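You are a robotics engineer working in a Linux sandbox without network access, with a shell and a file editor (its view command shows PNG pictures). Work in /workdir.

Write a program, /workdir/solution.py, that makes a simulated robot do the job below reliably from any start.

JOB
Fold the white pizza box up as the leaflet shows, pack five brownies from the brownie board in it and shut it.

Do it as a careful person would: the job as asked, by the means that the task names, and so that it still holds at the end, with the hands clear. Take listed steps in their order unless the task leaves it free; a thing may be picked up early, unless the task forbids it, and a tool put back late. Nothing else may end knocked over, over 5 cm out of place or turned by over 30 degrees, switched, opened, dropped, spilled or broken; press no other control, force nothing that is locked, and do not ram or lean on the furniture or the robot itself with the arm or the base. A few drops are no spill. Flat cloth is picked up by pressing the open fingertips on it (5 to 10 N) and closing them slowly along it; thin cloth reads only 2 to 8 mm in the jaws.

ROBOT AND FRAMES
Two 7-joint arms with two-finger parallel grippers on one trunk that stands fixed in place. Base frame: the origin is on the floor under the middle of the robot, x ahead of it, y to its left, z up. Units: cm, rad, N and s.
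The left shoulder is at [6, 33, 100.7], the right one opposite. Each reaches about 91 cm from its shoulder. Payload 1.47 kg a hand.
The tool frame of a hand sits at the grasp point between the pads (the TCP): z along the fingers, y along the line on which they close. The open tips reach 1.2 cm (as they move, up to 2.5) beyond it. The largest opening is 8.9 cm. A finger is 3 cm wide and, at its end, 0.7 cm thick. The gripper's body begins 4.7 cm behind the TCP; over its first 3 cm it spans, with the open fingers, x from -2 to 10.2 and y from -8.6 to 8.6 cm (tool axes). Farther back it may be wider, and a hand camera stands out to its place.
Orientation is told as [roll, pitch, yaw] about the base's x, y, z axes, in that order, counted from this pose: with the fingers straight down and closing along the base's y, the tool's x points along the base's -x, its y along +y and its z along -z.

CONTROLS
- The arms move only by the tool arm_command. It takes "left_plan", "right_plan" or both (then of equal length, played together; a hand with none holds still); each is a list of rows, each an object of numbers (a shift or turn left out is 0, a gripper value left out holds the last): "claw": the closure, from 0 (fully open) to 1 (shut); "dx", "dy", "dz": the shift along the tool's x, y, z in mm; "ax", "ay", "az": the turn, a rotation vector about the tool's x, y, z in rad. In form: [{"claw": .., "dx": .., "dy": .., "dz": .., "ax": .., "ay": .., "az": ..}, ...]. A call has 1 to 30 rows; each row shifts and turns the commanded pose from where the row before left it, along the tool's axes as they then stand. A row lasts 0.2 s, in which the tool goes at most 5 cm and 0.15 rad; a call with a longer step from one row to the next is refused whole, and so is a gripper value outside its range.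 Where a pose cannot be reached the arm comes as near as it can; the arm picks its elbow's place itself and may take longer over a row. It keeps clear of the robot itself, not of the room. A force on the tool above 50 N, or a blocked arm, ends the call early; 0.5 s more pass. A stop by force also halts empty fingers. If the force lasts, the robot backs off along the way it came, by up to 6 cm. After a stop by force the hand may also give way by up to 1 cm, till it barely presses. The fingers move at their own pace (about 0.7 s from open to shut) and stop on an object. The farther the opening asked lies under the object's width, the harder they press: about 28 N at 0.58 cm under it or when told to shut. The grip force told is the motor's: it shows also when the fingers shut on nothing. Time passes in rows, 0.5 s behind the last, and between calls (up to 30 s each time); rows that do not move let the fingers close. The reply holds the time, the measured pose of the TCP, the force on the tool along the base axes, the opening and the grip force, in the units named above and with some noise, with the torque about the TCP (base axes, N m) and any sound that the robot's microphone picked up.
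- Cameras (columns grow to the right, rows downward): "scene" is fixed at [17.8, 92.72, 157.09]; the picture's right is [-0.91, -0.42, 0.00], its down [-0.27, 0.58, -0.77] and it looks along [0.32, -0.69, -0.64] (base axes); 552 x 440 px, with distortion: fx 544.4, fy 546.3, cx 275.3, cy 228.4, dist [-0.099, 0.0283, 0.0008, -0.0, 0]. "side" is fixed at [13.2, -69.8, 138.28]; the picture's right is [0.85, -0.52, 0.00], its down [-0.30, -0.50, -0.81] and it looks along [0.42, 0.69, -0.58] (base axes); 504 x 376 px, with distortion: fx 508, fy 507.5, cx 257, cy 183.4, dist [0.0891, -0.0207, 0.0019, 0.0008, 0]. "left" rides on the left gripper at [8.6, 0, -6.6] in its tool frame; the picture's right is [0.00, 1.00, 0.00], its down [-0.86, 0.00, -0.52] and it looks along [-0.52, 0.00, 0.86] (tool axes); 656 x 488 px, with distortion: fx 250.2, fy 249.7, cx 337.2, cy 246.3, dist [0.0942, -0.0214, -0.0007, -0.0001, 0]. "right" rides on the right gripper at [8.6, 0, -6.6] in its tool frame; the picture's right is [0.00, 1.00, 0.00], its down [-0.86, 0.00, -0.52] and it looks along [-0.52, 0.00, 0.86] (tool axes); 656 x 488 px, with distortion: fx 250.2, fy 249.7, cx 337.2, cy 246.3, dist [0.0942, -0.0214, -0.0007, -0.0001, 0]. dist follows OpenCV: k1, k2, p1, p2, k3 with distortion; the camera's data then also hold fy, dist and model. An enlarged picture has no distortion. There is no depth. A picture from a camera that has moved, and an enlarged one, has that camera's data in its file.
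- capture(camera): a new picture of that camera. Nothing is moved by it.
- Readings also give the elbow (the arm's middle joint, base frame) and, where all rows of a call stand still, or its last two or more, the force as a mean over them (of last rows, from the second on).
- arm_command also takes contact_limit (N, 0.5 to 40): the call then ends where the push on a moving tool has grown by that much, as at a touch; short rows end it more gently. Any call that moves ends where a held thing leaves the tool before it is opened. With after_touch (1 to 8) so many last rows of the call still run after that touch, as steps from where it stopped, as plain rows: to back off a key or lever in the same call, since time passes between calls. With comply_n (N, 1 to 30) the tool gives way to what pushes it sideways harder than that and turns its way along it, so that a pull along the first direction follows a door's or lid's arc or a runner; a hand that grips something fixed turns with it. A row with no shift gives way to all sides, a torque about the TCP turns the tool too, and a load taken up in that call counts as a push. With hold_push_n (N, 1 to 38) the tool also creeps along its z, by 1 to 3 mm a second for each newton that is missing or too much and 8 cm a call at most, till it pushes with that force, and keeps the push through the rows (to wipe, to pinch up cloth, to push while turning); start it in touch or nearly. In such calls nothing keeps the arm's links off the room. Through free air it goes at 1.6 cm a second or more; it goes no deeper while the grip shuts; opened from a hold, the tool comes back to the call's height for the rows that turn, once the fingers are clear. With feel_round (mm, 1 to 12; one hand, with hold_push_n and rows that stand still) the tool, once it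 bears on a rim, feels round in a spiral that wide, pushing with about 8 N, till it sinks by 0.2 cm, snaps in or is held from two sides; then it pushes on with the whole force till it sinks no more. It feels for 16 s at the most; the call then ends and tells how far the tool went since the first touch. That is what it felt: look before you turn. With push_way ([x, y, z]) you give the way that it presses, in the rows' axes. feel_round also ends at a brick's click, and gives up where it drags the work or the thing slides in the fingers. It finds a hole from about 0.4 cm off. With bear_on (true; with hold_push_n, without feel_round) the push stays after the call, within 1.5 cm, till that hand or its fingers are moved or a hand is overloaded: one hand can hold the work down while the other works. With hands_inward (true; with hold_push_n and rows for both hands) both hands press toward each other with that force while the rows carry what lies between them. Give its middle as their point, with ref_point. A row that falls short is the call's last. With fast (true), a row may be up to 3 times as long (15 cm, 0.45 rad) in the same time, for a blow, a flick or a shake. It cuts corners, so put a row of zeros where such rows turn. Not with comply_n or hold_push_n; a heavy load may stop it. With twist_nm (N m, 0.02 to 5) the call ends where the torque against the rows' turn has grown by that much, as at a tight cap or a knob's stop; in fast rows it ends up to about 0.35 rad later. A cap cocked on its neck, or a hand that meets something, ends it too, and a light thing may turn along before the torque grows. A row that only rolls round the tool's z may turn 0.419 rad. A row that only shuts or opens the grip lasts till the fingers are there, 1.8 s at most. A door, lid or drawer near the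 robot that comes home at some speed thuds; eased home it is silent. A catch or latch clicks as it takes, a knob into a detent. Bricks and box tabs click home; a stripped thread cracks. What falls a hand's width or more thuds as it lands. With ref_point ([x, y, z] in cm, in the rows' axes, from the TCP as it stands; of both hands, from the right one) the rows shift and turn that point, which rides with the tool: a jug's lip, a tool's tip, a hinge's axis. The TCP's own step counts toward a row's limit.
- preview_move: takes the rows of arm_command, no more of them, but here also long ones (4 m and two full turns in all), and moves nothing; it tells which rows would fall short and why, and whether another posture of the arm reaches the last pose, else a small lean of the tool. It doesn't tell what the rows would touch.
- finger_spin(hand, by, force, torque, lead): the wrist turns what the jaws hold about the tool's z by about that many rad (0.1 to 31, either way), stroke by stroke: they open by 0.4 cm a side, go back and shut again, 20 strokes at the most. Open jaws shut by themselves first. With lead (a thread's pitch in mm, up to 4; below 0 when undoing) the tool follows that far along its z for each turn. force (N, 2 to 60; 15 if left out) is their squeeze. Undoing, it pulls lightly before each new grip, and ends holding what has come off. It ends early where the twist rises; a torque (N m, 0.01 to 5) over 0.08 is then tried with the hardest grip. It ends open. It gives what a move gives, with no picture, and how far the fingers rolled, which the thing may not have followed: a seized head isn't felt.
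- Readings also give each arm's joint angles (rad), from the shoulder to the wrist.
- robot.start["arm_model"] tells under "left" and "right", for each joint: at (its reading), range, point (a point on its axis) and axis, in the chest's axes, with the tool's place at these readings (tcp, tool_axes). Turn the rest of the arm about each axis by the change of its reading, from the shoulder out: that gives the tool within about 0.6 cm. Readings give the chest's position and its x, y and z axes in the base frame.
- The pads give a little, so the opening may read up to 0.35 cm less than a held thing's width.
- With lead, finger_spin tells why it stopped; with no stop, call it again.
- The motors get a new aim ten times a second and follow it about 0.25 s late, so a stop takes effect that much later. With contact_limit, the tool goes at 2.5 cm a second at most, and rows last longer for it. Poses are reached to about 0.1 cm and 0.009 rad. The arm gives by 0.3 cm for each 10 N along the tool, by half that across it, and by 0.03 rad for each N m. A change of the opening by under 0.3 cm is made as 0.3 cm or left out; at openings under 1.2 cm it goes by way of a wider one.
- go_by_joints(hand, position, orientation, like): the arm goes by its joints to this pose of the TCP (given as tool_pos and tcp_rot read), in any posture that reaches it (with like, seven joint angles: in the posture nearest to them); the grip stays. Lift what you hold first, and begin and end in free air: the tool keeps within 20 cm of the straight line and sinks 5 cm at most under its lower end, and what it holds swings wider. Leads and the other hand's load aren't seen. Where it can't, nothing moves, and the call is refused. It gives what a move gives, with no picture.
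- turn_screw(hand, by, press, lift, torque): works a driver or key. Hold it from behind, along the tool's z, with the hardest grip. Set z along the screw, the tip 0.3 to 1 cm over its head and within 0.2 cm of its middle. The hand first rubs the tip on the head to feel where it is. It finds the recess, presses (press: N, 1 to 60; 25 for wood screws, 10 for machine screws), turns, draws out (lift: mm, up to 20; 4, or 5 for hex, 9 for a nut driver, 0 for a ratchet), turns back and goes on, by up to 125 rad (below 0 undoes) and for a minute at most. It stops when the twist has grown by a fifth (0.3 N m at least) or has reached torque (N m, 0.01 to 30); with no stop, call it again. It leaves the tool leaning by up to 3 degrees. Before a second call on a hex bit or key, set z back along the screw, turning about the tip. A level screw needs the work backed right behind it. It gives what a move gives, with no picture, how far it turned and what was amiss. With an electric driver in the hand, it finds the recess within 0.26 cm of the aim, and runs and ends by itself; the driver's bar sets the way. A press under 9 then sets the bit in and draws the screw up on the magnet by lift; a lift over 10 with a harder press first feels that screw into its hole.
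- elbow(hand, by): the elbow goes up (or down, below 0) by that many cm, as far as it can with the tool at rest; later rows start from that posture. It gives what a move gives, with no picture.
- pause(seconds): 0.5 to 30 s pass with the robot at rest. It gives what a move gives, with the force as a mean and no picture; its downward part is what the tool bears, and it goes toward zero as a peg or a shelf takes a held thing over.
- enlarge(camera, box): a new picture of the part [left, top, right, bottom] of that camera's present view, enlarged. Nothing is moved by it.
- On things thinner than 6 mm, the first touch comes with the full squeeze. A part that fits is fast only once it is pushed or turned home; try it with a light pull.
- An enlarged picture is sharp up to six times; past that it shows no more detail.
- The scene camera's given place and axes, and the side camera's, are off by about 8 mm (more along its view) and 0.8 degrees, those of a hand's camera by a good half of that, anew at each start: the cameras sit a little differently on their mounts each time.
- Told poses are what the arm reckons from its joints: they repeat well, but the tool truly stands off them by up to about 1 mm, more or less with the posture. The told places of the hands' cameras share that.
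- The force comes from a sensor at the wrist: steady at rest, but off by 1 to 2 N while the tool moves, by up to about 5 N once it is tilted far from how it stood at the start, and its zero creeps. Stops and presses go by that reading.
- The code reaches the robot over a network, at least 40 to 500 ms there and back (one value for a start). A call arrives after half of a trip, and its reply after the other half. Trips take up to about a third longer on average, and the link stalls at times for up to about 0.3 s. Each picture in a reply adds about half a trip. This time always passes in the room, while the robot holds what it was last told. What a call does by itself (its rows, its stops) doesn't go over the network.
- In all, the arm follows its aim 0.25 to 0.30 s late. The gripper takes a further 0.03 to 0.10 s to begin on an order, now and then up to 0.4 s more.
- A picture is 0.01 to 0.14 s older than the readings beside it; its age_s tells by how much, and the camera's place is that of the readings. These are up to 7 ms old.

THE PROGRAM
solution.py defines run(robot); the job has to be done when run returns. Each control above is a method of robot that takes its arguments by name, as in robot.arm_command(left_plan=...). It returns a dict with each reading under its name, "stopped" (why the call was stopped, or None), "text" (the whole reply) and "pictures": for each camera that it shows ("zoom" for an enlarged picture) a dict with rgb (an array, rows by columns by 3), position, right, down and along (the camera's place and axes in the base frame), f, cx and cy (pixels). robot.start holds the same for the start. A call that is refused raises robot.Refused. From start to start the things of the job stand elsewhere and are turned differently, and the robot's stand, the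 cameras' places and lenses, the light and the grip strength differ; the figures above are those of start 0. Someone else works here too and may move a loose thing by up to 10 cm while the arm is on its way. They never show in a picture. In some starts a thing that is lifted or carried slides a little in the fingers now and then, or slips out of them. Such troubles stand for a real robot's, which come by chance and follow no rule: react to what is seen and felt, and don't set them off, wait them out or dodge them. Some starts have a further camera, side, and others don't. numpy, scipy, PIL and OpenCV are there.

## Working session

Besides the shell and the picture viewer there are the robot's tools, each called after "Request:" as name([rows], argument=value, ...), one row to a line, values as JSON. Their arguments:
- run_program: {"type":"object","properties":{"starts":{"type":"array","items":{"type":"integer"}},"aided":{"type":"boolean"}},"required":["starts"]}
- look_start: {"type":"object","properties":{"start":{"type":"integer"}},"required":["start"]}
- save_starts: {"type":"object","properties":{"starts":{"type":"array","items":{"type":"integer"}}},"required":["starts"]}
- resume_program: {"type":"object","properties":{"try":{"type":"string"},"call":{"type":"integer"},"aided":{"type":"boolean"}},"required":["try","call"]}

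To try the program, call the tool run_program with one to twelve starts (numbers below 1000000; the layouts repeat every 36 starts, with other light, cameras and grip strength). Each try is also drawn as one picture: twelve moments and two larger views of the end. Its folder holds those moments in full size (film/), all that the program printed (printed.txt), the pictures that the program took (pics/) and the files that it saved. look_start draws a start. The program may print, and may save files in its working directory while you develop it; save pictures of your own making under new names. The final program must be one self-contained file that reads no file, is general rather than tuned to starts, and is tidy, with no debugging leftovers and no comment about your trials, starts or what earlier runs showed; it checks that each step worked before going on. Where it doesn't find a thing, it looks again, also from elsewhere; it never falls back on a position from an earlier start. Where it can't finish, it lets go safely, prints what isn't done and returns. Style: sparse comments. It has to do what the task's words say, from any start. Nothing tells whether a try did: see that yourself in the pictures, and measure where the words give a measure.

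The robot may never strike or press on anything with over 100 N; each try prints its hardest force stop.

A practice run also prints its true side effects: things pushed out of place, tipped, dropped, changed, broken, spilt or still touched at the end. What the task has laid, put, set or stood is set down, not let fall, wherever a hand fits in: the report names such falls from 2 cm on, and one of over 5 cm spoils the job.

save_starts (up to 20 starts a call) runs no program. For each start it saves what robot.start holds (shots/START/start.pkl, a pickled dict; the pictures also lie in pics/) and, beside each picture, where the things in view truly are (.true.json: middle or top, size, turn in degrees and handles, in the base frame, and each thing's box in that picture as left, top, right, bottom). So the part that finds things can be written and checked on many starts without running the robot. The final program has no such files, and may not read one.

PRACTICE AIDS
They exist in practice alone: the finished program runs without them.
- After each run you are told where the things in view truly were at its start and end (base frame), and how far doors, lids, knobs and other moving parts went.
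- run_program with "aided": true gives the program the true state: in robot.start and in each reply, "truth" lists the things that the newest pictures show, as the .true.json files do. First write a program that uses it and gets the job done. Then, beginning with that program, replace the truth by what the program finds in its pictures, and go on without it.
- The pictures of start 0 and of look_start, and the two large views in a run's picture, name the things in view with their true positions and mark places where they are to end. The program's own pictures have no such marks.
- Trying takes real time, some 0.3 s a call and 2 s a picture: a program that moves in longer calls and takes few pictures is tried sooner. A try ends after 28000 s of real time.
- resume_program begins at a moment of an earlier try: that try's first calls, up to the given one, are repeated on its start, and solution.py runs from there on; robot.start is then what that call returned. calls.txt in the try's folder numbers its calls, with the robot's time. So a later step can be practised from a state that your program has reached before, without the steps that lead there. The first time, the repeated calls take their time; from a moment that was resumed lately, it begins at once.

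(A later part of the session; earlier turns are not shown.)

Request:
run_program(starts=[103,112,100,101,102,104,105,106,107,108,109,110])

```text
start 103: the program ran to its end; ended at 678 s after 386 calls; force stops 1, the hardest at 57 N; side effects: none; picture: runs/081_start103/film.png
truly, at the start (base frame, cm): white pizza box middle [46.2, 9.4, 74.1], turned -24.0 degrees; brownie middle [61.0, -28.1, 75.9], turned -98.0 degrees; white pizza box inside top [46.3, 9.5, 74.3], turned -24.0 degrees; brownie middle [44.7, -21.9, 75.9], turned -101.0 degrees; brownie middle [52.0, -30.5, 75.9], turned -96.0 degrees; brownie middle [43.6, -29.2, 75.9], turned -93.0 degrees; brownie middle [53.1, -23.2, 75.9], turned -102.0 degrees; white pizza box right side middle [56.9, 4.5, 74.1], turned to 0.0 degrees (shut 90.0, open 0.0); white pizza box right front ear middle [51.8, -6.6, 74.1], turned to -0.0 degrees (shut 90.0, open 0.0); white pizza box front wall middle [41.2, -1.8, 74.1], turned to -0.0 degrees (shut 90.0, open 0.0); white pizza box wall top middle [40.0, -4.4, 74.1], turned to -0.0 degrees (shut 90.0, open 0.0); white pizza box inner wall middle [38.8, -7.0, 74.1], turned to 0.0 degrees (shut 90.0, open 0.0); white pizza box right back ear middle [61.9, 15.6, 74.1], turned to 0.0 degrees (shut 90.0, open 0.0); brownie board middle [52.6, -26.8, 74.5], turned -98.0 degrees; white pizza box back wall middle [51.3, 20.5, 74.1], turned to -0.0 degrees (shut 90.0, open 0.0); box leaflet middle [80.2, 9.9, 87.3], turned -89.0 degrees
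truly, at the end (base frame, cm): white pizza box middle [49.9, 0.7, 74.1], turned 0.0 degrees; brownie middle [54.8, 4.5, 75.2], turned -90.0 degrees; white pizza box inside top [49.9, 0.9, 74.3], turned 0.0 degrees; brownie middle [54.8, -2.2, 75.2], turned -90.0 degrees; brownie middle [49.5, -0.3, 75.2], turned -90.0 degrees; brownie middle [44.7, 4.6, 75.2], turned -90.0 degrees; brownie middle [44.7, -2.2, 75.2], turned -90.0 degrees; white pizza box wall top middle [49.8, -8.6, 79.3], turned to 81.9 degrees (shut 90.0, open 0.0); white pizza box front wall middle [49.8, -8.9, 76.7], turned to 89.5 degrees (shut 90.0, open 0.0); white pizza box inner wall middle [49.8, -8.2, 76.8], turned to 97.2 degrees (shut 90.0, open 0.0); white pizza box right front ear middle [56.0, -8.6, 76.7], turned to 89.6 degrees (shut 90.0, open 0.0); white pizza box lid flap middle [49.8, -7.9, 76.5], turned to 87.9 degrees (shut 90.0, open 0.0); white pizza box back wall middle [49.9, 10.4, 76.7], turned to 89.8 degrees (shut 90.0, open 0.0); white pizza box right back ear middle [56.2, 10.0, 76.7], turned to 90.2 degrees (shut 90.0, open 0.0); white pizza box left front ear middle [43.6, -8.6, 76.7], turned to 89.6 degrees (shut 90.0, open 0.0); white pizza box left back ear middle [43.6, 10.1, 76.7], turned to 89.6 degrees (shut 90.0, open 0.0)
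truly, parts that move: white pizza box right side turns from 90 (shut) to 0 (open) degrees: 0 at the start, 0 to 138.8 on the way, 89.6 at the end; white pizza box right front ear turns from 90 (shut) to 0 (open) degrees: -0 at the start, -8.8 to 149.4 on the way, 89.6 at the end; white pizza box front wall turns from 90 (shut) to 0 (open) degrees: -0 at the start, -0.1 to 90.6 on the way, 89.5 at the end; white pizza box wall top turns from 90 (shut) to 0 (open) degrees: -0 at the start, -0 to 97 on the way, 81.9 at the end; white pizza box inner wall turns from 90 (shut) to 0 (open) degrees: 0 at the start, -0.1 to 107.9 on the way, 97.2 at the end; white pizza box right back ear turns from 90 (shut) to 0 (open) degrees: 0 at the start, -8.8 to 155.5 on the way, 90.2 at the end; white pizza box back wall turns from 90 (shut) to 0 (open) degrees: -0 at the start, -0.3 to 89.8 on the way, 89.8 at the end; white pizza box left side turns from 90 (shut) to 0 (open) degrees: 0 at the start, 0 to 141.5 on the way, 89.4 at the end
fold the near wing up: stopped in row 2 (left hand): the force on the tool passed its limit at 57 N (the readings are from after the stop)
pack a brownie: the brownie is not in the fingers
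The box is folded, holds five brownies and is shut.

start 112: the program ran to its end; ended at 664 s after 386 calls; force stops 1, the hardest at 50 N; side effects: none; picture: runs/081_start112/film.png
truly, at the start (base frame, cm): white pizza box middle [49.7, 8.9, 74.2], turned -5.0 degrees; brownie middle [58.6, -36.3, 75.9], turned 85.0 degrees; white pizza box inside top [49.7, 9.0, 74.3], turned -5.0 degrees; brownie middle [50.1, -35.8, 75.9], turned 83.0 degrees; brownie middle [59.0, -28.9, 75.9], turned 92.0 degrees; brownie middle [41.8, -31.6, 75.9], turned 87.0 degrees; brownie middle [50.5, -28.4, 75.9], turned 89.0 degrees; brownie board middle [50.3, -32.1, 74.5], turned 87.0 degrees; white pizza box front wall middle [48.5, -3.3, 74.2], turned to 0.0 degrees (shut 90.0, open 0.0); white pizza box wall top middle [48.3, -6.2, 74.2], turned to 0.0 degrees (shut 90.0, open 0.0); white pizza box left front ear middle [36.9, -2.3, 74.2], turned to 0.0 degrees (shut 90.0, open 0.0); white pizza box left side middle [38.0, 9.9, 74.2], turned to -0.0 degrees (shut 90.0, open 0.0); white pizza box inner wall middle [48.0, -9.0, 74.1], turned to 0.0 degrees (shut 90.0, open 0.0); white pizza box right front ear middle [60.2, -4.4, 74.2], turned to 0.0 degrees (shut 90.0, open 0.0); white pizza box right side middle [61.3, 7.8, 74.2], turned to -0.0 degrees (shut 90.0, open 0.0); white pizza box back wall middle [50.8, 21.0, 74.2], turned to -0.1 degrees (shut 90.0, open 0.0)
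truly, at the end (base frame, cm): white pizza box middle [51.5, 0.6, 74.1], turned -1.0 degrees; brownie middle [56.6, 4.4, 75.2], turned 89.0 degrees; white pizza box inside top [51.5, 0.8, 74.3], turned -1.0 degrees; brownie middle [56.4, -2.5, 75.2], turned 89.0 degrees; brownie middle [51.5, 1.1, 75.2], turned 89.0 degrees; brownie middle [46.5, 4.5, 75.2], turned 89.0 degrees; brownie middle [46.4, -2.3, 75.2], turned 89.0 degrees; white pizza box wall top middle [51.4, -8.7, 79.3], turned to 82.0 degrees (shut 90.0, open 0.0); white pizza box front wall middle [51.4, -9.1, 76.7], turned to 89.5 degrees (shut 90.0, open 0.0); white pizza box inner wall middle [51.4, -8.4, 76.8], turned to 97.1 degrees (shut 90.0, open 0.0); white pizza box right front ear middle [57.6, -8.8, 76.7], turned to 89.6 degrees (shut 90.0, open 0.0); white pizza box lid flap middle [51.4, -8.0, 76.5], turned to 88.2 degrees (shut 90.0, open 0.0); white pizza box back wall middle [51.7, 10.3, 76.7], turned to 90.0 degrees (shut 90.0, open 0.0); white pizza box right back ear middle [58.0, 9.8, 76.7], turned to 89.6 degrees (shut 90.0, open 0.0); white pizza box left front ear middle [45.1, -8.6, 76.7], turned to 89.6 degrees (shut 90.0, open 0.0); white pizza box left back ear middle [45.3, 10.0, 76.7], turned to 89.6 degrees (shut 90.0, open 0.0)
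truly, parts that move: white pizza box front wall turns from 90 (shut) to 0 (open) degrees: 0 at the start, 0 to 90.6 on the way, 89.5 at the end; white pizza box wall top turns from 90 (shut) to 0 (open) degrees: 0 at the start, 0 to 96.9 on the way, 82 at the end; white pizza box left front ear turns from 90 (shut) to 0 (open) degrees: 0 at the start, -11.2 to 149.9 on the way, 89.6 at the end; white pizza box left side turns from 90 (shut) to 0 (open) degrees: -0 at the start, -0 to 140 on the way, 89.4 at the end; white pizza box inner wall turns from 90 (shut) to 0 (open) degrees: 0 at the start, -0.2 to 108.1 on the way, 97.1 at the end; white pizza box right front ear turns from 90 (shut) to 0 (open) degrees: 0 at the start, -6.6 to 148 on the way, 89.6 at the end; white pizza box right side turns from 90 (shut) to 0 (open) degrees: -0 at the start, -0 to 137.8 on the way, 89.4 at the end; white pizza box back wall turns from 90 (shut) to 0 (open) degrees: -0.1 at the start, -0.5 to 90 on the way, 90 at the end
fold the near wing up: stopped in row 2 (left hand): the force on the tool passed its limit at 50 N (the readings are from after the stop)
The box is folded, holds five brownies and is shut.

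start 100: the program ran to its end; ended at 749 s after 372 calls; force stops 0; side effects: none; picture: runs/081_start100/film.png
truly, at the start (base frame, cm): white pizza box middle [58.6, 6.4, 74.1], turned 21.0 degrees; brownie middle [72.2, -29.8, 75.9], turned 68.0 degrees; white pizza box inside top [58.6, 6.6, 74.3], turned 21.0 degrees; brownie middle [61.3, -32.6, 75.9], turned 59.0 degrees; brownie middle [64.6, -26.0, 75.9], turned 66.0 degrees; brownie middle [68.9, -36.4, 75.9], turned 61.0 degrees; brownie middle [55.4, -25.4, 75.9], turned 63.0 degrees; white pizza box left back ear middle [43.4, 13.7, 74.1], turned to 0.0 degrees (shut 90.0, open 0.0); white pizza box left side middle [47.7, 2.3, 74.1], turned to 0.0 degrees (shut 90.0, open 0.0); white pizza box back wall middle [54.3, 17.9, 74.1], turned to -0.0 degrees (shut 90.0, open 0.0); white pizza box left lid wing middle [40.0, 25.3, 74.1], turned to 0.0 degrees (shut 90.0, open 0.0); white pizza box lid middle [50.2, 28.8, 74.1], turned to 0.0 degrees (shut 90.0, open 0.0); white pizza box left front ear middle [52.0, -9.2, 74.1], turned to -0.0 degrees (shut 90.0, open 0.0); white pizza box right back ear middle [65.3, 22.0, 74.1], turned to 0.0 degrees (shut 90.0, open 0.0); white pizza box front wall middle [62.9, -5.0, 74.1], turned to -0.0 degrees (shut 90.0, open 0.0); brownie board middle [63.0, -29.3, 74.5], turned 63.0 degrees
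truly, at the end (base frame, cm): white pizza box middle [49.7, 1.1, 74.1], turned -1.0 degrees; brownie middle [54.8, 4.9, 75.2], turned 89.0 degrees; white pizza box inside top [49.7, 1.2, 74.3], turned -1.0 degrees; brownie middle [54.8, -1.7, 75.2], turned 89.0 degrees; brownie middle [49.7, 1.7, 75.2], turned 89.0 degrees; brownie middle [44.9, 5.0, 75.2], turned 89.0 degrees; white pizza box wall top middle [49.6, -8.3, 79.3], turned to 82.1 degrees (shut 90.0, open 0.0); white pizza box front wall middle [49.6, -8.6, 76.7], turned to 89.5 degrees (shut 90.0, open 0.0); white pizza box inner wall middle [49.6, -7.9, 76.8], turned to 97.0 degrees (shut 90.0, open 0.0); white pizza box right front ear middle [55.8, -8.4, 76.7], turned to 89.6 degrees (shut 90.0, open 0.0); white pizza box lid flap middle [49.6, -7.5, 76.5], turned to 87.4 degrees (shut 90.0, open 0.0); white pizza box back wall middle [49.8, 10.8, 76.7], turned to 89.4 degrees (shut 90.0, open 0.0); white pizza box right back ear middle [56.2, 10.3, 76.7], turned to 90.3 degrees (shut 90.0, open 0.0); white pizza box left front ear middle [43.3, -8.2, 76.7], turned to 89.6 degrees (shut 90.0, open 0.0); white pizza box left back ear middle [43.5, 10.5, 76.7], turned to 89.6 degrees (shut 90.0, open 0.0); white pizza box lid middle [49.7, 1.6, 78.9], turned to 92.7 degrees (shut 90.0, open 0.0)
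truly, parts that move: white pizza box left back ear turns from 90 (shut) to 0 (open) degrees: 0 at the start, -15.6 to 154.5 on the way, 89.6 at the end; white pizza box left side turns from 90 (shut) to 0 (open) degrees: 0 at the start, 0 to 141.9 on the way, 89.5 at the end; white pizza box back wall turns from 90 (shut) to 0 (open) degrees: -0 at the start, -0.8 to 89.4 on the way, 89.4 at the end; white pizza box left lid wing turns from 90 (shut) to 0 (open) degrees: 0 at the start, 0 to 159.2 on the way, 92.9 at the end; white pizza box lid turns from 90 (shut) to 0 (open) degrees: 0 at the start, -1.3 to 92.7 on the way, 92.7 at the end; white pizza box left front ear turns from 90 (shut) to 0 (open) degrees: -0 at the start, -15.7 to 149 on the way, 89.6 at the end; white pizza box right back ear turns from 90 (shut) to 0 (open) degrees: 0 at the start, -6.7 to 156 on the way, 90.3 at the end; white pizza box front wall turns from 90 (shut) to 0 (open) degrees: -0 at the start, -0.1 to 90.6 on the way, 89.5 at the end
The box is folded, holds five brownies and is shut.

start 101: the program ran to its end; ended at 772 s after 357 calls; force stops 1, the hardest at 50 N; side effects: none; picture: runs/081_start101/film.png
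truly, at the start (base frame, cm): white pizza box middle [54.8, 5.0, 74.2], turned -4.0 degrees; brownie middle [56.1, -33.2, 75.9], turned -46.0 degrees; white pizza box inside top [54.9, 5.2, 74.3], turned -4.0 degrees; brownie middle [67.3, -32.1, 75.9], turned -41.0 degrees; brownie middle [70.6, -23.5, 75.9], turned -44.0 degrees; brownie middle [61.5, -38.3, 75.9], turned -39.0 degrees; brownie middle [62.0, -27.0, 75.9], turned -48.0 degrees; brownie board middle [64.7, -29.6, 74.5], turned -44.0 degrees; white pizza box left side middle [43.2, 5.9, 74.2], turned to -0.0 degrees (shut 90.0, open 0.0); white pizza box left front ear middle [42.3, -6.4, 74.2], turned to 0.0 degrees (shut 90.0, open 0.0); white pizza box left back ear middle [44.0, 18.0, 74.2], turned to -0.0 degrees (shut 90.0, open 0.0); white pizza box front wall middle [54.0, -7.2, 74.2], turned to 0.0 degrees (shut 90.0, open 0.0); white pizza box wall top middle [53.8, -10.0, 74.2], turned to 0.0 degrees (shut 90.0, open 0.0); white pizza box back wall middle [55.7, 17.2, 74.2], turned to -0.1 degrees (shut 90.0, open 0.0); white pizza box inner wall middle [53.6, -12.9, 74.1], turned to 0.0 degrees (shut 90.0, open 0.0); white pizza box left lid wing middle [45.8, 30.0, 74.1], turned to 0.0 degrees (shut 90.0, open 0.0)
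truly, at the end (base frame, cm): white pizza box middle [49.0, 1.0, 74.1], turned 0.0 degrees; brownie middle [53.8, 4.8, 75.2], turned 0.0 degrees; white pizza box inside top [49.0, 1.2, 74.3], turned 0.0 degrees; brownie middle [53.7, -1.9, 75.2], turned 0.0 degrees; brownie middle [48.9, 1.3, 75.2], turned -90.0 degrees; brownie middle [43.8, 4.8, 75.2], turned 0.0 degrees; brownie middle [43.9, -2.0, 75.2], turned -89.0 degrees; white pizza box wall top middle [49.1, -8.4, 79.3], turned to 81.9 degrees (shut 90.0, open 0.0); white pizza box front wall middle [49.1, -8.7, 76.7], turned to 89.5 degrees (shut 90.0, open 0.0); white pizza box inner wall middle [49.1, -8.0, 76.8], turned to 97.2 degrees (shut 90.0, open 0.0); white pizza box right front ear middle [55.3, -8.3, 76.7], turned to 89.6 degrees (shut 90.0, open 0.0); white pizza box lid flap middle [49.1, -7.6, 76.5], turned to 87.3 degrees (shut 90.0, open 0.0); white pizza box back wall middle [49.0, 10.7, 76.7], turned to 89.3 degrees (shut 90.0, open 0.0); white pizza box right back ear middle [55.3, 10.3, 76.7], turned to 90.5 degrees (shut 90.0, open 0.0); white pizza box left front ear middle [42.8, -8.4, 76.7], turned to 89.6 degrees (shut 90.0, open 0.0); white pizza box left back ear middle [42.7, 10.3, 76.7], turned to 89.6 degrees (shut 90.0, open 0.0)
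truly, parts that move: white pizza box left side turns from 90 (shut) to 0 (open) degrees: -0 at the start, -0 to 140.7 on the way, 89.5 at the end; white pizza box left front ear turns from 90 (shut) to 0 (open) degrees: 0 at the start, -12.7 to 149.5 on the way, 89.6 at the end; white pizza box left back ear turns from 90 (shut) to 0 (open) degrees: -0 at the start, -12.6 to 155.3 on the way, 89.6 at the end; white pizza box front wall turns from 90 (shut) to 0 (open) degrees: 0 at the start, 0 to 90.6 on the way, 89.5 at the end; white pizza box wall top turns from 90 (shut) to 0 (open) degrees: 0 at the start, 0 to 97.3 on the way, 81.9 at the end; white pizza box back wall turns from 90 (shut) to 0 (open) degrees: -0.1 at the start, -0.2 to 89.3 on the way, 89.3 at the end; white pizza box inner wall turns from 90 (shut) to 0 (open) degrees: 0 at the start, -0.1 to 107.4 on the way, 97.2 at the end; white pizza box left lid wing turns from 90 (shut) to 0 (open) degrees: 0 at the start, 0 to 158.4 on the way, 92.4 at the end
move the box to a free place: stopped in row 5 (left hand): the force on the tool passed its limit at 50 N (the readings are from after the stop)
The box is folded, holds five brownies and is shut.

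start 102: the program ran to its end; ended at 659 s after 383 calls; force stops 0; side effects: none; picture: runs/081_start102/film.png
truly, at the start (base frame, cm): white pizza box middle [51.7, 8.1, 74.2], turned -2.0 degrees; brownie middle [56.8, -20.8, 75.9], turned -113.0 degrees; white pizza box inside top [51.7, 8.2, 74.3], turned -2.0 degrees; brownie middle [48.7, -18.0, 75.9], turned -111.0 degrees; brownie middle [54.3, -27.8, 75.9], turned -106.0 degrees; brownie middle [63.6, -27.1, 75.9], turned -109.0 degrees; brownie middle [46.3, -25.0, 75.9], turned -104.0 degrees; white pizza box left side middle [40.0, 8.5, 74.2], turned to -0.0 degrees (shut 90.0, open 0.0); brownie board middle [55.6, -24.3, 74.5], turned -109.0 degrees; white pizza box front wall middle [51.3, -4.1, 74.2], turned to 0.0 degrees (shut 90.0, open 0.0); white pizza box left front ear middle [39.6, -3.8, 74.2], turned to 0.0 degrees (shut 90.0, open 0.0); white pizza box wall top middle [51.2, -7.0, 74.2], turned to 0.0 degrees (shut 90.0, open 0.0); white pizza box inner wall middle [51.2, -9.9, 74.1], turned to 0.0 degrees (shut 90.0, open 0.0); white pizza box back wall middle [52.1, 20.3, 74.2], turned to -0.1 degrees (shut 90.0, open 0.0); white pizza box left back ear middle [40.4, 20.6, 74.2], turned to -0.0 degrees (shut 90.0, open 0.0); white pizza box right side middle [63.5, 7.7, 74.2], turned to -0.0 degrees (shut 90.0, open 0.0)
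truly, at the end (base frame, cm): white pizza box middle [51.5, 1.0, 74.1], turned 0.0 degrees; brownie middle [56.5, 4.9, 75.2], turned -90.0 degrees; white pizza box inside top [51.5, 1.2, 74.3], turned 0.0 degrees; brownie middle [56.5, -2.0, 75.2], turned -90.0 degrees; brownie middle [51.4, 1.5, 75.2], turned -90.0 degrees; brownie middle [46.4, 4.9, 75.2], turned -90.0 degrees; brownie middle [46.3, -2.0, 75.2], turned -90.0 degrees; white pizza box wall top middle [51.4, -8.3, 79.3], turned to 82.3 degrees (shut 90.0, open 0.0); white pizza box front wall middle [51.4, -8.7, 76.7], turned to 89.5 degrees (shut 90.0, open 0.0); white pizza box inner wall middle [51.4, -8.0, 76.8], turned to 96.9 degrees (shut 90.0, open 0.0); white pizza box right front ear middle [57.7, -8.4, 76.7], turned to 89.6 degrees (shut 90.0, open 0.0); white pizza box lid flap middle [51.4, -7.6, 76.5], turned to 87.8 degrees (shut 90.0, open 0.0); white pizza box back wall middle [51.5, 10.7, 76.7], turned to 89.8 degrees (shut 90.0, open 0.0); white pizza box right back ear middle [57.8, 10.3, 76.7], turned to 90.0 degrees (shut 90.0, open 0.0); white pizza box left front ear middle [45.2, -8.3, 76.7], turned to 89.6 degrees (shut 90.0, open 0.0); white pizza box left back ear middle [45.2, 10.4, 76.7], turned to 89.6 degrees (shut 90.0, open 0.0)
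truly, parts that move: white pizza box left side turns from 90 (shut) to 0 (open) degrees: -0 at the start, -0 to 140 on the way, 89.4 at the end; white pizza box front wall turns from 90 (shut) to 0 (open) degrees: 0 at the start, 0 to 90.6 on the way, 89.5 at the end; white pizza box left front ear turns from 90 (shut) to 0 (open) degrees: 0 at the start, -11.3 to 149.3 on the way, 89.6 at the end; white pizza box wall top turns from 90 (shut) to 0 (open) degrees: 0 at the start, 0 to 96.9 on the way, 82.3 at the end; white pizza box inner wall turns from 90 (shut) to 0 (open) degrees: 0 at the start, -0.1 to 108.4 on the way, 96.9 at the end; white pizza box back wall turns from 90 (shut) to 0 (open) degrees: -0.1 at the start, -0.5 to 89.8 on the way, 89.8 at the end; white pizza box left back ear turns from 90 (shut) to 0 (open) degrees: -0 at the start, -11.3 to 155.9 on the way, 89.6 at the end; white pizza box right side turns from 90 (shut) to 0 (open) degrees: -0 at the start, -0 to 138.5 on the way, 89.5 at the end
The box is folded, holds five brownies and is shut.

start 104: the program ran to its end; ended at 697 s after 365 calls; force stops 0; side effects: none; picture: runs/081_start104/film.png
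truly, at the start (base frame, cm): white pizza box middle [59.6, 10.6, 74.1], turned 21.0 degrees; brownie middle [55.7, -34.9, 75.9], turned -84.0 degrees; white pizza box inside top [59.5, 10.8, 74.3], turned 21.0 degrees; brownie middle [72.7, -31.1, 75.9], turned -90.0 degrees; brownie middle [64.2, -34.8, 75.9], turned -87.0 degrees; brownie middle [55.7, -27.5, 75.9], turned -92.0 degrees; brownie middle [64.2, -27.4, 75.9], turned -93.0 degrees; white pizza box left side middle [48.6, 6.4, 74.1], turned to 0.0 degrees (shut 90.0, open 0.0); white pizza box left back ear middle [44.2, 17.7, 74.1], turned to 0.0 degrees (shut 90.0, open 0.0); white pizza box back wall middle [55.1, 22.0, 74.1], turned to -0.0 degrees (shut 90.0, open 0.0); white pizza box left front ear middle [53.1, -5.0, 74.1], turned to -0.0 degrees (shut 90.0, open 0.0); white pizza box left lid wing middle [40.8, 29.4, 74.1], turned to 0.0 degrees (shut 90.0, open 0.0); white pizza box front wall middle [64.0, -0.8, 74.1], turned to -0.0 degrees (shut 90.0, open 0.0); white pizza box wall top middle [65.0, -3.5, 74.1], turned to -0.0 degrees (shut 90.0, open 0.0); brownie board middle [64.2, -31.1, 74.5], turned -90.0 degrees; white pizza box lid middle [50.9, 32.9, 74.1], turned to -0.0 degrees (shut 90.0, open 0.0)
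truly, at the end (base frame, cm): white pizza box middle [53.5, 1.1, 74.1], turned 0.0 degrees; brownie middle [58.8, 4.9, 75.2], turned -90.0 degrees; white pizza box inside top [53.5, 1.3, 74.3], turned 0.0 degrees; brownie middle [58.7, -2.1, 75.2], turned -90.0 degrees; brownie middle [53.8, 1.5, 75.2], turned -90.0 degrees; brownie middle [48.6, -1.9, 75.2], turned -90.0 degrees; white pizza box wall top middle [53.5, -8.3, 79.3], turned to 81.6 degrees (shut 90.0, open 0.0); white pizza box front wall middle [53.5, -8.6, 76.7], turned to 89.5 degrees (shut 90.0, open 0.0); white pizza box inner wall middle [53.5, -7.9, 76.8], turned to 97.5 degrees (shut 90.0, open 0.0); white pizza box right front ear middle [59.7, -8.3, 76.7], turned to 89.6 degrees (shut 90.0, open 0.0); white pizza box lid flap middle [53.5, -7.5, 76.5], turned to 86.8 degrees (shut 90.0, open 0.0); white pizza box back wall middle [53.6, 10.8, 76.7], turned to 88.9 degrees (shut 90.0, open 0.0); white pizza box right back ear middle [59.9, 10.4, 76.7], turned to 90.3 degrees (shut 90.0, open 0.0); white pizza box left front ear middle [47.3, -8.2, 76.7], turned to 89.6 degrees (shut 90.0, open 0.0); white pizza box left back ear middle [47.2, 10.4, 76.7], turned to 89.5 degrees (shut 90.0, open 0.0); white pizza box lid middle [53.5, 1.7, 78.9], turned to 93.2 degrees (shut 90.0, open 0.0)
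truly, parts that move: white pizza box left side turns from 90 (shut) to 0 (open) degrees: 0 at the start, 0 to 141.2 on the way, 89.5 at the end; white pizza box left back ear turns from 90 (shut) to 0 (open) degrees: 0 at the start, -13.6 to 154.8 on the way, 89.5 at the end; white pizza box back wall turns from 90 (shut) to 0 (open) degrees: -0 at the start, -0.4 to 88.9 on the way, 88.9 at the end; white pizza box left front ear turns from 90 (shut) to 0 (open) degrees: -0 at the start, -13.7 to 148 on the way, 89.6 at the end; white pizza box left lid wing turns from 90 (shut) to 0 (open) degrees: 0 at the start, 0 to 157.2 on the way, 91.3 at the end; white pizza box front wall turns from 90 (shut) to 0 (open) degrees: -0 at the start, -0 to 90.5 on the way, 89.5 at the end; white pizza box wall top turns from 90 (shut) to 0 (open) degrees: -0 at the start, -0 to 97.3 on the way, 81.6 at the end; white pizza box lid turns from 90 (shut) to 0 (open) degrees: -0 at the start, -1.2 to 93.2 on the way, 93.2 at the end
The box is folded, holds five brownies and is shut.

start 105: the program ran to its end; ended at 708 s after 380 calls; force stops 0; side effects: none; picture: runs/081_start105/film.png
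truly, at the start (base frame, cm): white pizza box middle [62.8, -5.1, 74.2], turned 18.0 degrees; brownie middle [56.3, -37.7, 75.9], turned -105.0 degrees; white pizza box inside top [62.7, -5.0, 74.3], turned 18.0 degrees; brownie middle [50.5, -28.0, 75.9], turned -110.0 degrees; brownie middle [48.2, -35.0, 75.9], turned -103.0 degrees; brownie middle [65.5, -36.8, 75.9], turned -108.0 degrees; brownie middle [58.6, -30.6, 75.9], turned -112.0 degrees; white pizza box left back ear middle [47.8, 2.7, 74.2], turned to -0.0 degrees (shut 90.0, open 0.0); brownie board middle [57.4, -34.2, 74.5], turned -108.0 degrees; white pizza box left side middle [51.7, -8.8, 74.2], turned to -0.0 degrees (shut 90.0, open 0.0); white pizza box left lid wing middle [44.9, 14.5, 74.1], turned to 0.0 degrees (shut 90.0, open 0.0); white pizza box back wall middle [58.9, 6.5, 74.2], turned to -0.1 degrees (shut 90.0, open 0.0); white pizza box lid middle [55.2, 17.6, 74.1], turned to 0.1 degrees (shut 90.0, open 0.0); white pizza box left front ear middle [55.6, -20.4, 74.2], turned to 0.0 degrees (shut 90.0, open 0.0); white pizza box right back ear middle [70.0, 10.1, 74.2], turned to -0.0 degrees (shut 90.0, open 0.0); white pizza box lid flap middle [51.7, 28.3, 74.1], turned to -0.0 degrees (shut 90.0, open 0.0)
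truly, at the end (base frame, cm): white pizza box middle [49.1, 1.0, 74.1], turned -1.0 degrees; brownie middle [54.1, 4.6, 75.2], turned -91.0 degrees; white pizza box inside top [49.1, 1.2, 74.3], turned -1.0 degrees; brownie middle [54.0, -2.0, 75.2], turned -91.0 degrees; brownie middle [49.1, 1.4, 75.2], turned -91.0 degrees; brownie middle [44.3, 4.7, 75.2], turned 179.0 degrees; brownie middle [43.9, -2.0, 75.2], turned -91.0 degrees; white pizza box wall top middle [48.9, -8.4, 79.3], turned to 81.6 degrees (shut 90.0, open 0.0); white pizza box front wall middle [48.9, -8.7, 76.7], turned to 89.5 degrees (shut 90.0, open 0.0); white pizza box inner wall middle [48.9, -8.0, 76.8], turned to 97.5 degrees (shut 90.0, open 0.0); white pizza box right front ear middle [55.2, -8.4, 76.7], turned to 89.6 degrees (shut 90.0, open 0.0); white pizza box lid flap middle [49.0, -7.5, 76.5], turned to 85.3 degrees (shut 90.0, open 0.0); white pizza box back wall middle [49.3, 10.8, 76.7], turned to 87.7 degrees (shut 90.0, open 0.0); white pizza box right back ear middle [55.6, 10.2, 76.7], turned to 89.6 degrees (shut 90.0, open 0.0); white pizza box left front ear middle [42.7, -8.2, 76.7], turned to 89.6 degrees (shut 90.0, open 0.0); white pizza box left back ear middle [42.9, 10.4, 76.7], turned to 89.6 degrees (shut 90.0, open 0.0)
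truly, parts that move: white pizza box left back ear turns from 90 (shut) to 0 (open) degrees: -0 at the start, -16.5 to 155.7 on the way, 89.6 at the end; white pizza box left side turns from 90 (shut) to 0 (open) degrees: -0 at the start, -0 to 142.2 on the way, 89.6 at the end; white pizza box left lid wing turns from 90 (shut) to 0 (open) degrees: 0 at the start, 0 to 162.2 on the way, 94.7 at the end; white pizza box back wall turns from 90 (shut) to 0 (open) degrees: -0.1 at the start, -0.3 to 87.7 on the way, 87.7 at the end; white pizza box lid turns from 90 (shut) to 0 (open) degrees: 0.1 at the start, -1.2 to 94.4 on the way, 94.4 at the end; white pizza box left front ear turns from 90 (shut) to 0 (open) degrees: 0 at the start, -16.5 to 147.7 on the way, 89.6 at the end; white pizza box right back ear turns from 90 (shut) to 0 (open) degrees: -0 at the start, -8.8 to 154.4 on the way, 89.6 at the end; white pizza box lid flap turns from 90 (shut) to 0 (open) degrees: -0 at the start, -0 to 105.5 on the way, 85.3 at the end
The box is folded, holds five brownies and is shut.

start 106: the program ran to its end; ended at 639 s after 362 calls; force stops 0; side effects: none; picture: runs/081_start106/film.png
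truly, at the start (base frame, cm): white pizza box middle [62.3, 1.7, 74.2], turned 10.0 degrees; brownie middle [63.8, -35.6, 75.9], turned 86.0 degrees; white pizza box inside top [62.2, 1.9, 74.3], turned 10.0 degrees; brownie middle [72.3, -35.7, 75.9], turned 87.0 degrees; brownie middle [72.4, -28.3, 75.9], turned 95.0 degrees; brownie middle [55.4, -31.8, 75.9], turned 89.0 degrees; brownie middle [63.9, -28.2, 75.9], turned 92.0 degrees; white pizza box left side middle [50.7, -0.3, 74.2], turned to -0.0 degrees (shut 90.0, open 0.0); white pizza box left back ear middle [48.6, 11.7, 74.2], turned to -0.0 degrees (shut 90.0, open 0.0); white pizza box left front ear middle [52.9, -12.4, 74.2], turned to 0.0 degrees (shut 90.0, open 0.0); white pizza box back wall middle [60.1, 13.8, 74.2], turned to -0.1 degrees (shut 90.0, open 0.0); white pizza box front wall middle [64.4, -10.3, 74.2], turned to 0.0 degrees (shut 90.0, open 0.0); white pizza box left lid wing middle [47.5, 23.8, 74.1], turned to 0.0 degrees (shut 90.0, open 0.0); white pizza box wall top middle [64.9, -13.1, 74.2], turned to 0.0 degrees (shut 90.0, open 0.0); white pizza box inner wall middle [65.4, -15.9, 74.1], turned to 0.0 degrees (shut 90.0, open 0.0); white pizza box lid middle [58.1, 25.3, 74.1], turned to 0.1 degrees (shut 90.0, open 0.0)
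truly, at the end (base frame, cm): white pizza box middle [53.3, 1.1, 74.1], turned -1.0 degrees; brownie middle [58.2, 4.8, 75.2], turned 89.0 degrees; white pizza box inside top [53.3, 1.3, 74.3], turned -1.0 degrees; brownie middle [58.1, -2.0, 75.2], turned 89.0 degrees; brownie middle [53.0, 1.4, 75.2], turned 89.0 degrees; brownie middle [48.1, 5.0, 75.2], turned 90.0 degrees; brownie middle [48.0, -1.9, 75.2], turned 89.0 degrees; white pizza box wall top middle [53.2, -8.2, 79.3], turned to 81.7 degrees (shut 90.0, open 0.0); white pizza box front wall middle [53.2, -8.6, 76.7], turned to 89.5 degrees (shut 90.0, open 0.0); white pizza box inner wall middle [53.2, -7.9, 76.8], turned to 97.4 degrees (shut 90.0, open 0.0); white pizza box right front ear middle [59.5, -8.3, 76.7], turned to 89.6 degrees (shut 90.0, open 0.0); white pizza box lid flap middle [53.2, -7.5, 76.5], turned to 87.8 degrees (shut 90.0, open 0.0); white pizza box back wall middle [53.5, 10.8, 76.7], turned to 89.7 degrees (shut 90.0, open 0.0); white pizza box right back ear middle [59.8, 10.3, 76.7], turned to 90.7 degrees (shut 90.0, open 0.0); white pizza box left front ear middle [47.0, -8.1, 76.7], turned to 89.6 degrees (shut 90.0, open 0.0); white pizza box left back ear middle [47.2, 10.5, 76.7], turned to 89.6 degrees (shut 90.0, open 0.0)
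truly, parts that move: white pizza box left side turns from 90 (shut) to 0 (open) degrees: -0 at the start, -0 to 142.4 on the way, 89.4 at the end; white pizza box left back ear turns from 90 (shut) to 0 (open) degrees: -0 at the start, -17.1 to 154.5 on the way, 89.6 at the end; white pizza box left front ear turns from 90 (shut) to 0 (open) degrees: 0 at the start, -17.2 to 147.8 on the way, 89.6 at the end; white pizza box back wall turns from 90 (shut) to 0 (open) degrees: -0.1 at the start, -0.3 to 90 on the way, 89.7 at the end; white pizza box front wall turns from 90 (shut) to 0 (open) degrees: 0 at the start, -0.1 to 90.7 on the way, 89.5 at the end; white pizza box left lid wing turns from 90 (shut) to 0 (open) degrees: 0 at the start, 0 to 157.7 on the way, 91.6 at the end; white pizza box wall top turns from 90 (shut) to 0 (open) degrees: 0 at the start, 0 to 97.2 on the way, 81.7 at the end; white pizza box inner wall turns from 90 (shut) to 0 (open) degrees: 0 at the start, 0 to 107.8 on the way, 97.4 at the end
The box is folded, holds five brownies and is shut.

start 107: the program ran to its end; ended at 733 s after 368 calls; force stops 0; side effects: none; picture: runs/081_start107/film.png
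truly, at the start (base frame, cm): white pizza box middle [56.2, 2.2, 74.2], turned 3.0 degrees; brownie middle [59.6, -35.5, 75.9], turned -72.0 degrees; white pizza box inside top [56.2, 2.4, 74.3], turned 3.0 degrees; brownie middle [50.3, -34.7, 75.9], turned -75.0 degrees; brownie middle [42.3, -37.4, 75.9], turned -74.0 degrees; brownie middle [52.7, -41.7, 75.9], turned -69.0 degrees; brownie middle [44.6, -44.4, 75.9], turned -66.0 degrees; white pizza box left side middle [44.5, 1.6, 74.2], turned to -0.0 degrees (shut 90.0, open 0.0); white pizza box left front ear middle [45.2, -10.7, 74.2], turned to 0.0 degrees (shut 90.0, open 0.0); brownie board middle [51.5, -38.2, 74.5], turned -72.0 degrees; white pizza box front wall middle [56.9, -10.0, 74.2], turned to 0.0 degrees (shut 90.0, open 0.0); white pizza box wall top middle [57.0, -12.9, 74.2], turned to 0.0 degrees (shut 90.0, open 0.0); white pizza box left back ear middle [43.8, 13.7, 74.2], turned to -0.0 degrees (shut 90.0, open 0.0); white pizza box inner wall middle [57.2, -15.7, 74.1], turned to 0.0 degrees (shut 90.0, open 0.0); white pizza box back wall middle [55.5, 14.4, 74.2], turned to -0.1 degrees (shut 90.0, open 0.0); white pizza box right side middle [67.9, 2.9, 74.2], turned to -0.0 degrees (shut 90.0, open 0.0)
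truly, at the end (base frame, cm): white pizza box middle [44.4, 1.1, 74.1], turned 0.0 degrees; brownie middle [49.2, 4.9, 75.2], turned -90.0 degrees; white pizza box inside top [44.4, 1.3, 74.3], turned 0.0 degrees; brownie middle [49.2, -1.8, 75.2], turned -179.0 degrees; brownie middle [44.1, 1.3, 75.2], turned -89.0 degrees; brownie middle [39.1, -2.0, 75.2], turned -89.0 degrees; white pizza box wall top middle [44.4, -8.3, 79.3], turned to 82.0 degrees (shut 90.0, open 0.0); white pizza box front wall middle [44.4, -8.6, 76.7], turned to 89.5 degrees (shut 90.0, open 0.0); white pizza box inner wall middle [44.4, -7.9, 76.8], turned to 97.1 degrees (shut 90.0, open 0.0); white pizza box right front ear middle [50.7, -8.2, 76.7], turned to 89.6 degrees (shut 90.0, open 0.0); white pizza box lid flap middle [44.4, -7.5, 76.5], turned to 88.1 degrees (shut 90.0, open 0.0); white pizza box back wall middle [44.3, 10.7, 76.7], turned to 89.9 degrees (shut 90.0, open 0.0); white pizza box right back ear middle [50.7, 10.4, 76.7], turned to 89.6 degrees (shut 90.0, open 0.0); white pizza box left front ear middle [38.2, -8.3, 76.7], turned to 89.6 degrees (shut 90.0, open 0.0); white pizza box left back ear middle [38.0, 10.4, 76.7], turned to 89.6 degrees (shut 90.0, open 0.0); white pizza box lid middle [44.4, 1.6, 78.9], turned to 92.2 degrees (shut 90.0, open 0.0)
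truly, parts that move: white pizza box left side turns from 90 (shut) to 0 (open) degrees: -0 at the start, -0 to 140.6 on the way, 89.4 at the end; white pizza box left front ear turns from 90 (shut) to 0 (open) degrees: 0 at the start, -12.4 to 149.9 on the way, 89.6 at the end; white pizza box front wall turns from 90 (shut) to 0 (open) degrees: 0 at the start, 0 to 90.6 on the way, 89.5 at the end; white pizza box wall top turns from 90 (shut) to 0 (open) degrees: 0 at the start, 0 to 96.5 on the way, 82 at the end; white pizza box left back ear turns from 90 (shut) to 0 (open) degrees: -0 at the start, -12.4 to 155.6 on the way, 89.6 at the end; white pizza box inner wall turns from 90 (shut) to 0 (open) degrees: 0 at the start, -0.1 to 108.6 on the way, 97.1 at the end; white pizza box back wall turns from 90 (shut) to 0 (open) degrees: -0.1 at the start, -0.5 to 89.9 on the way, 89.9 at the end; white pizza box right side turns from 90 (shut) to 0 (open) degrees: -0 at the start, -0 to 137.8 on the way, 89.4 at the end
The box is folded, holds five brownies and is shut.

start 108: the program ran to its end; ended at 686 s after 386 calls; force stops 2, the hardest at 62 N; side effects: none; picture: runs/081_start108/film.png
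truly, at the start (base frame, cm): white pizza box middle [52.9, -4.7, 74.2], turned -4.0 degrees; brownie middle [63.2, -29.9, 76.1], turned 69.0 degrees; white pizza box inside top [53.0, -4.6, 74.3], turned -4.0 degrees; brownie middle [52.3, -32.7, 76.1], turned 60.0 degrees; brownie middle [46.3, -25.8, 76.2], turned 64.0 degrees; brownie middle [59.9, -36.5, 76.0], turned 62.0 degrees; brownie middle [55.5, -26.2, 76.2], turned 67.0 degrees; brownie board middle [53.9, -29.4, 74.7], turned 64.0 degrees; white pizza box left side middle [41.3, -3.9, 74.2], turned to -0.0 degrees (shut 90.0, open 0.0); white pizza box left back ear middle [42.2, 8.2, 74.1], turned to 0.0 degrees (shut 90.0, open 0.0); white pizza box back wall middle [53.8, 7.4, 74.1], turned to 0.0 degrees (shut 90.0, open 0.0); white pizza box inner wall middle [51.6, -22.7, 74.1], turned to -0.0 degrees (shut 90.0, open 0.0); white pizza box left front ear middle [40.4, -16.1, 74.2], turned to -0.0 degrees (shut 90.0, open 0.0); white pizza box front wall middle [52.0, -16.9, 74.2], turned to 0.0 degrees (shut 90.0, open 0.0); white pizza box right side middle [64.6, -5.6, 74.2], turned to 0.0 degrees (shut 90.0, open 0.0); white pizza box wall top middle [51.8, -19.8, 74.2], turned to -0.0 degrees (shut 90.0, open 0.0)
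truly, at the end (base frame, cm): white pizza box middle [45.2, 0.9, 74.1], turned -3.0 degrees; brownie middle [50.3, 4.3, 75.2], turned 87.0 degrees; white pizza box inside top [45.2, 1.1, 74.3], turned -3.0 degrees; brownie middle [49.9, -2.5, 75.2], turned 87.0 degrees; brownie middle [45.2, 1.0, 75.2], turned 87.0 degrees; brownie middle [40.2, 4.7, 75.2], turned 87.0 degrees; brownie middle [39.9, -2.1, 75.2], turned 87.0 degrees; white pizza box lid middle [45.8, 12.2, 87.2], turned to 48.5 degrees (shut 90.0, open 0.0); white pizza box lid flap middle [45.6, 9.0, 97.3], turned to 48.2 degrees (shut 90.0, open 0.0); white pizza box right lid wing middle [54.3, 9.7, 87.2], turned to 92.8 degrees (shut 90.0, open 0.0); white pizza box left lid wing middle [37.1, 10.7, 87.2], turned to 92.3 degrees (shut 90.0, open 0.0); white pizza box wall top middle [44.7, -8.4, 79.3], turned to 82.7 degrees (shut 90.0, open 0.0); white pizza box front wall middle [44.6, -8.8, 76.7], turned to 89.5 degrees (shut 90.0, open 0.0); white pizza box inner wall middle [44.7, -8.1, 76.8], turned to 96.4 degrees (shut 90.0, open 0.0); white pizza box right front ear middle [50.9, -8.8, 76.7], turned to 89.6 degrees (shut 90.0, open 0.0); white pizza box back wall middle [45.8, 12.2, 76.1], turned to 50.9 degrees (shut 90.0, open 0.0)
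truly, parts that move: white pizza box left side turns from 90 (shut) to 0 (open) degrees: -0 at the start, -0 to 141.7 on the way, 88.9 at the end; white pizza box left back ear turns from 90 (shut) to 0 (open) degrees: 0 at the start, -14.8 to 157.4 on the way, 89.3 at the end; white pizza box back wall turns from 90 (shut) to 0 (open) degrees: 0 at the start, -0.7 to 86 on the way, 50.9 at the end; white pizza box inner wall turns from 90 (shut) to 0 (open) degrees: -0 at the start, -0.3 to 107.9 on the way, 96.4 at the end; white pizza box left front ear turns from 90 (shut) to 0 (open) degrees: -0 at the start, -14.8 to 147.3 on the way, 89.6 at the end; white pizza box front wall turns from 90 (shut) to 0 (open) degrees: 0 at the start, -0.1 to 90.6 on the way, 89.5 at the end; white pizza box right side turns from 90 (shut) to 0 (open) degrees: 0 at the start, 0 to 139.1 on the way, 89.2 at the end; white pizza box wall top turns from 90 (shut) to 0 (open) degrees: -0 at the start, -0 to 97 on the way, 82.7 at the end
shut the lid: stopped in row 3 (left hand): the force on the tool passed its limit at 50 N (the readings are from after the stop)
shut the lid: stopped in row 8 (left hand): the force on the tool passed its limit at 62 N (the readings are from after the stop)
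Stopped: could not shut the lid. Not done: shut the lid

start 109: the program ran to its end; ended at 692 s after 369 calls; force stops 0; side effects: none; picture: runs/081_start109/film.png
truly, at the start (base frame, cm): white pizza box middle [55.5, 6.8, 74.1], turned 14.0 degrees; brownie middle [61.2, -23.8, 75.9], turned -80.0 degrees; white pizza box inside top [55.4, 7.0, 74.3], turned 14.0 degrees; brownie middle [70.3, -25.4, 75.9], turned -77.0 degrees; brownie middle [54.6, -32.9, 75.9], turned -71.0 degrees; brownie middle [62.9, -31.0, 75.9], turned -74.0 degrees; brownie middle [52.9, -25.7, 75.9], turned -79.0 degrees; white pizza box left side middle [44.1, 4.0, 74.1], turned to 0.0 degrees (shut 90.0, open 0.0); white pizza box left back ear middle [41.2, 15.9, 74.1], turned to 0.0 degrees (shut 90.0, open 0.0); white pizza box left front ear middle [47.0, -7.9, 74.1], turned to -0.0 degrees (shut 90.0, open 0.0); white pizza box back wall middle [52.6, 18.7, 74.1], turned to -0.0 degrees (shut 90.0, open 0.0); white pizza box left lid wing middle [39.3, 27.9, 74.1], turned to 0.0 degrees (shut 90.0, open 0.0); brownie board middle [62.1, -27.4, 74.5], turned -77.0 degrees; white pizza box front wall middle [58.3, -5.1, 74.1], turned to -0.0 degrees (shut 90.0, open 0.0); white pizza box wall top middle [59.0, -7.9, 74.1], turned to -0.0 degrees (shut 90.0, open 0.0); white pizza box lid middle [49.8, 30.1, 74.1], turned to 0.0 degrees (shut 90.0, open 0.0)
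truly, at the end (base frame, cm): white pizza box middle [49.0, 0.9, 74.1], turned 0.0 degrees; brownie middle [53.8, 4.6, 75.2], turned -90.0 degrees; white pizza box inside top [49.0, 1.0, 74.3], turned 0.0 degrees; brownie middle [53.8, -2.2, 75.2], turned -90.0 degrees; brownie middle [48.8, 1.2, 75.2], turned -90.0 degrees; brownie middle [43.8, 4.6, 75.2], turned -90.0 degrees; brownie middle [43.7, -2.3, 75.2], turned -90.0 degrees; white pizza box wall top middle [48.9, -8.5, 79.3], turned to 82.0 degrees (shut 90.0, open 0.0); white pizza box front wall middle [48.9, -8.8, 76.7], turned to 89.5 degrees (shut 90.0, open 0.0); white pizza box right front ear middle [55.1, -8.5, 76.7], turned to 89.6 degrees (shut 90.0, open 0.0); white pizza box inner wall middle [48.9, -8.1, 76.8], turned to 97.2 degrees (shut 90.0, open 0.0); white pizza box back wall middle [49.0, 10.6, 76.7], turned to 87.7 degrees (shut 90.0, open 0.0); white pizza box lid flap middle [48.9, -7.6, 76.5], turned to 85.3 degrees (shut 90.0, open 0.0); white pizza box right back ear middle [55.3, 10.2, 76.7], turned to 89.4 degrees (shut 90.0, open 0.0); white pizza box left front ear middle [42.7, -8.4, 76.7], turned to 89.6 degrees (shut 90.0, open 0.0); white pizza box left back ear middle [42.7, 10.2, 76.7], turned to 89.7 degrees (shut 90.0, open 0.0)
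truly, parts that move: white pizza box left side turns from 90 (shut) to 0 (open) degrees: 0 at the start, 0 to 141.5 on the way, 89.6 at the end; white pizza box left back ear turns from 90 (shut) to 0 (open) degrees: 0 at the start, -14.3 to 156.2 on the way, 89.7 at the end; white pizza box left front ear turns from 90 (shut) to 0 (open) degrees: -0 at the start, -14.3 to 147.7 on the way, 89.6 at the end; white pizza box back wall turns from 90 (shut) to 0 (open) degrees: -0 at the start, -0.9 to 87.7 on the way, 87.7 at the end; white pizza box left lid wing turns from 90 (shut) to 0 (open) degrees: 0 at the start, 0 to 159.8 on the way, 93.1 at the end; white pizza box front wall turns from 90 (shut) to 0 (open) degrees: -0 at the start, -0 to 90.6 on the way, 89.5 at the end; white pizza box wall top turns from 90 (shut) to 0 (open) degrees: -0 at the start, -0 to 97 on the way, 82 at the end; white pizza box lid turns from 90 (shut) to 0 (open) degrees: 0 at the start, -1.2 to 94.4 on the way, 94.4 at the end
The box is folded, holds five brownies and is shut.

start 110: the program ran to its end; ended at 784 s after 410 calls; force stops 0; side effects: none; picture: runs/081_start110/film.png
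truly, at the start (base frame, cm): white pizza box middle [59.1, -8.1, 74.2], turned -6.0 degrees; brownie middle [77.0, -35.7, 76.1], turned 65.0 degrees; white pizza box inside top [59.2, -7.9, 74.3], turned -6.0 degrees; brownie middle [69.7, -31.4, 76.1], turned 62.0 degrees; brownie middle [65.9, -37.7, 76.1], turned 56.0 degrees; brownie middle [60.5, -30.3, 76.2], turned 59.0 degrees; brownie middle [73.2, -42.1, 76.0], turned 57.0 degrees; white pizza box left back ear middle [48.7, 5.1, 74.2], turned to -0.0 degrees (shut 90.0, open 0.0); white pizza box back wall middle [60.3, 4.1, 74.2], turned to 0.0 degrees (shut 90.0, open 0.0); white pizza box left side middle [47.5, -7.0, 74.2], turned to -0.0 degrees (shut 90.0, open 0.0); white pizza box left lid wing middle [50.8, 17.1, 74.2], turned to -0.0 degrees (shut 90.0, open 0.0); white pizza box lid middle [61.5, 15.7, 74.2], turned to 0.0 degrees (shut 90.0, open 0.0); white pizza box right back ear middle [72.0, 2.9, 74.2], turned to 0.0 degrees (shut 90.0, open 0.0); white pizza box right side middle [70.8, -9.2, 74.2], turned to 0.0 degrees (shut 90.0, open 0.0); white pizza box left front ear middle [46.3, -19.2, 74.2], turned to -0.0 degrees (shut 90.0, open 0.0); white pizza box right lid wing middle [72.2, 15.0, 74.2], turned to 0.0 degrees (shut 90.0, open 0.0)
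truly, at the end (base frame, cm): white pizza box middle [53.2, 1.1, 74.1], turned 0.0 degrees; brownie middle [57.8, 4.9, 75.2], turned 90.0 degrees; brownie middle [57.7, -1.9, 75.2], turned 90.0 degrees; brownie middle [52.6, 1.5, 75.2], turned 90.0 degrees; brownie middle [47.7, 5.0, 75.2], turned 90.0 degrees; brownie middle [47.8, -1.7, 75.2], turned 90.0 degrees; white pizza box wall top middle [53.1, -8.2, 79.3], turned to 81.7 degrees (shut 90.0, open 0.0); white pizza box front wall middle [53.1, -8.5, 76.7], turned to 89.5 degrees (shut 90.0, open 0.0); white pizza box inner wall middle [53.1, -7.8, 76.8], turned to 97.5 degrees (shut 90.0, open 0.0); white pizza box right front ear middle [59.4, -8.2, 76.7], turned to 89.6 degrees (shut 90.0, open 0.0); white pizza box back wall middle [53.2, 10.9, 76.7], turned to 87.7 degrees (shut 90.0, open 0.0); white pizza box lid flap middle [53.1, -7.4, 76.5], turned to 85.3 degrees (shut 90.0, open 0.0); white pizza box right back ear middle [59.6, 10.5, 76.7], turned to 89.5 degrees (shut 90.0, open 0.0); white pizza box left front ear middle [46.9, -8.1, 76.7], turned to 89.6 degrees (shut 90.0, open 0.0); white pizza box lid middle [53.2, 1.9, 78.9], turned to 94.4 degrees (shut 90.0, open 0.0); white pizza box right lid wing middle [61.8, 1.5, 76.9], turned to 93.8 degrees (shut 90.0, open 0.0)
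truly, parts that move: white pizza box left back ear turns from 90 (shut) to 0 (open) degrees: -0 at the start, -14.2 to 154.7 on the way, 89.7 at the end; white pizza box back wall turns from 90 (shut) to 0 (open) degrees: 0 at the start, -0.6 to 87.7 on the way, 87.7 at the end; white pizza box left side turns from 90 (shut) to 0 (open) degrees: -0 at the start, -0 to 141.4 on the way, 89.6 at the end; white pizza box left lid wing turns from 90 (shut) to 0 (open) degrees: -0 at the start, -0 to 157 on the way, 91.2 at the end; white pizza box lid turns from 90 (shut) to 0 (open) degrees: 0 at the start, -1.2 to 94.4 on the way, 94.4 at the end; white pizza box right back ear turns from 90 (shut) to 0 (open) degrees: 0 at the start, -8.9 to 155.4 on the way, 89.5 at the end; white pizza box right side turns from 90 (shut) to 0 (open) degrees: 0 at the start, 0 to 138.9 on the way, 89.6 at the end; white pizza box left front ear turns from 90 (shut) to 0 (open) degrees: -0 at the start, -14.2 to 149.7 on the way, 89.6 at the end
pack a brownie: the brownie is not in the fingers
The box is folded, holds five brownies and is shut.
```

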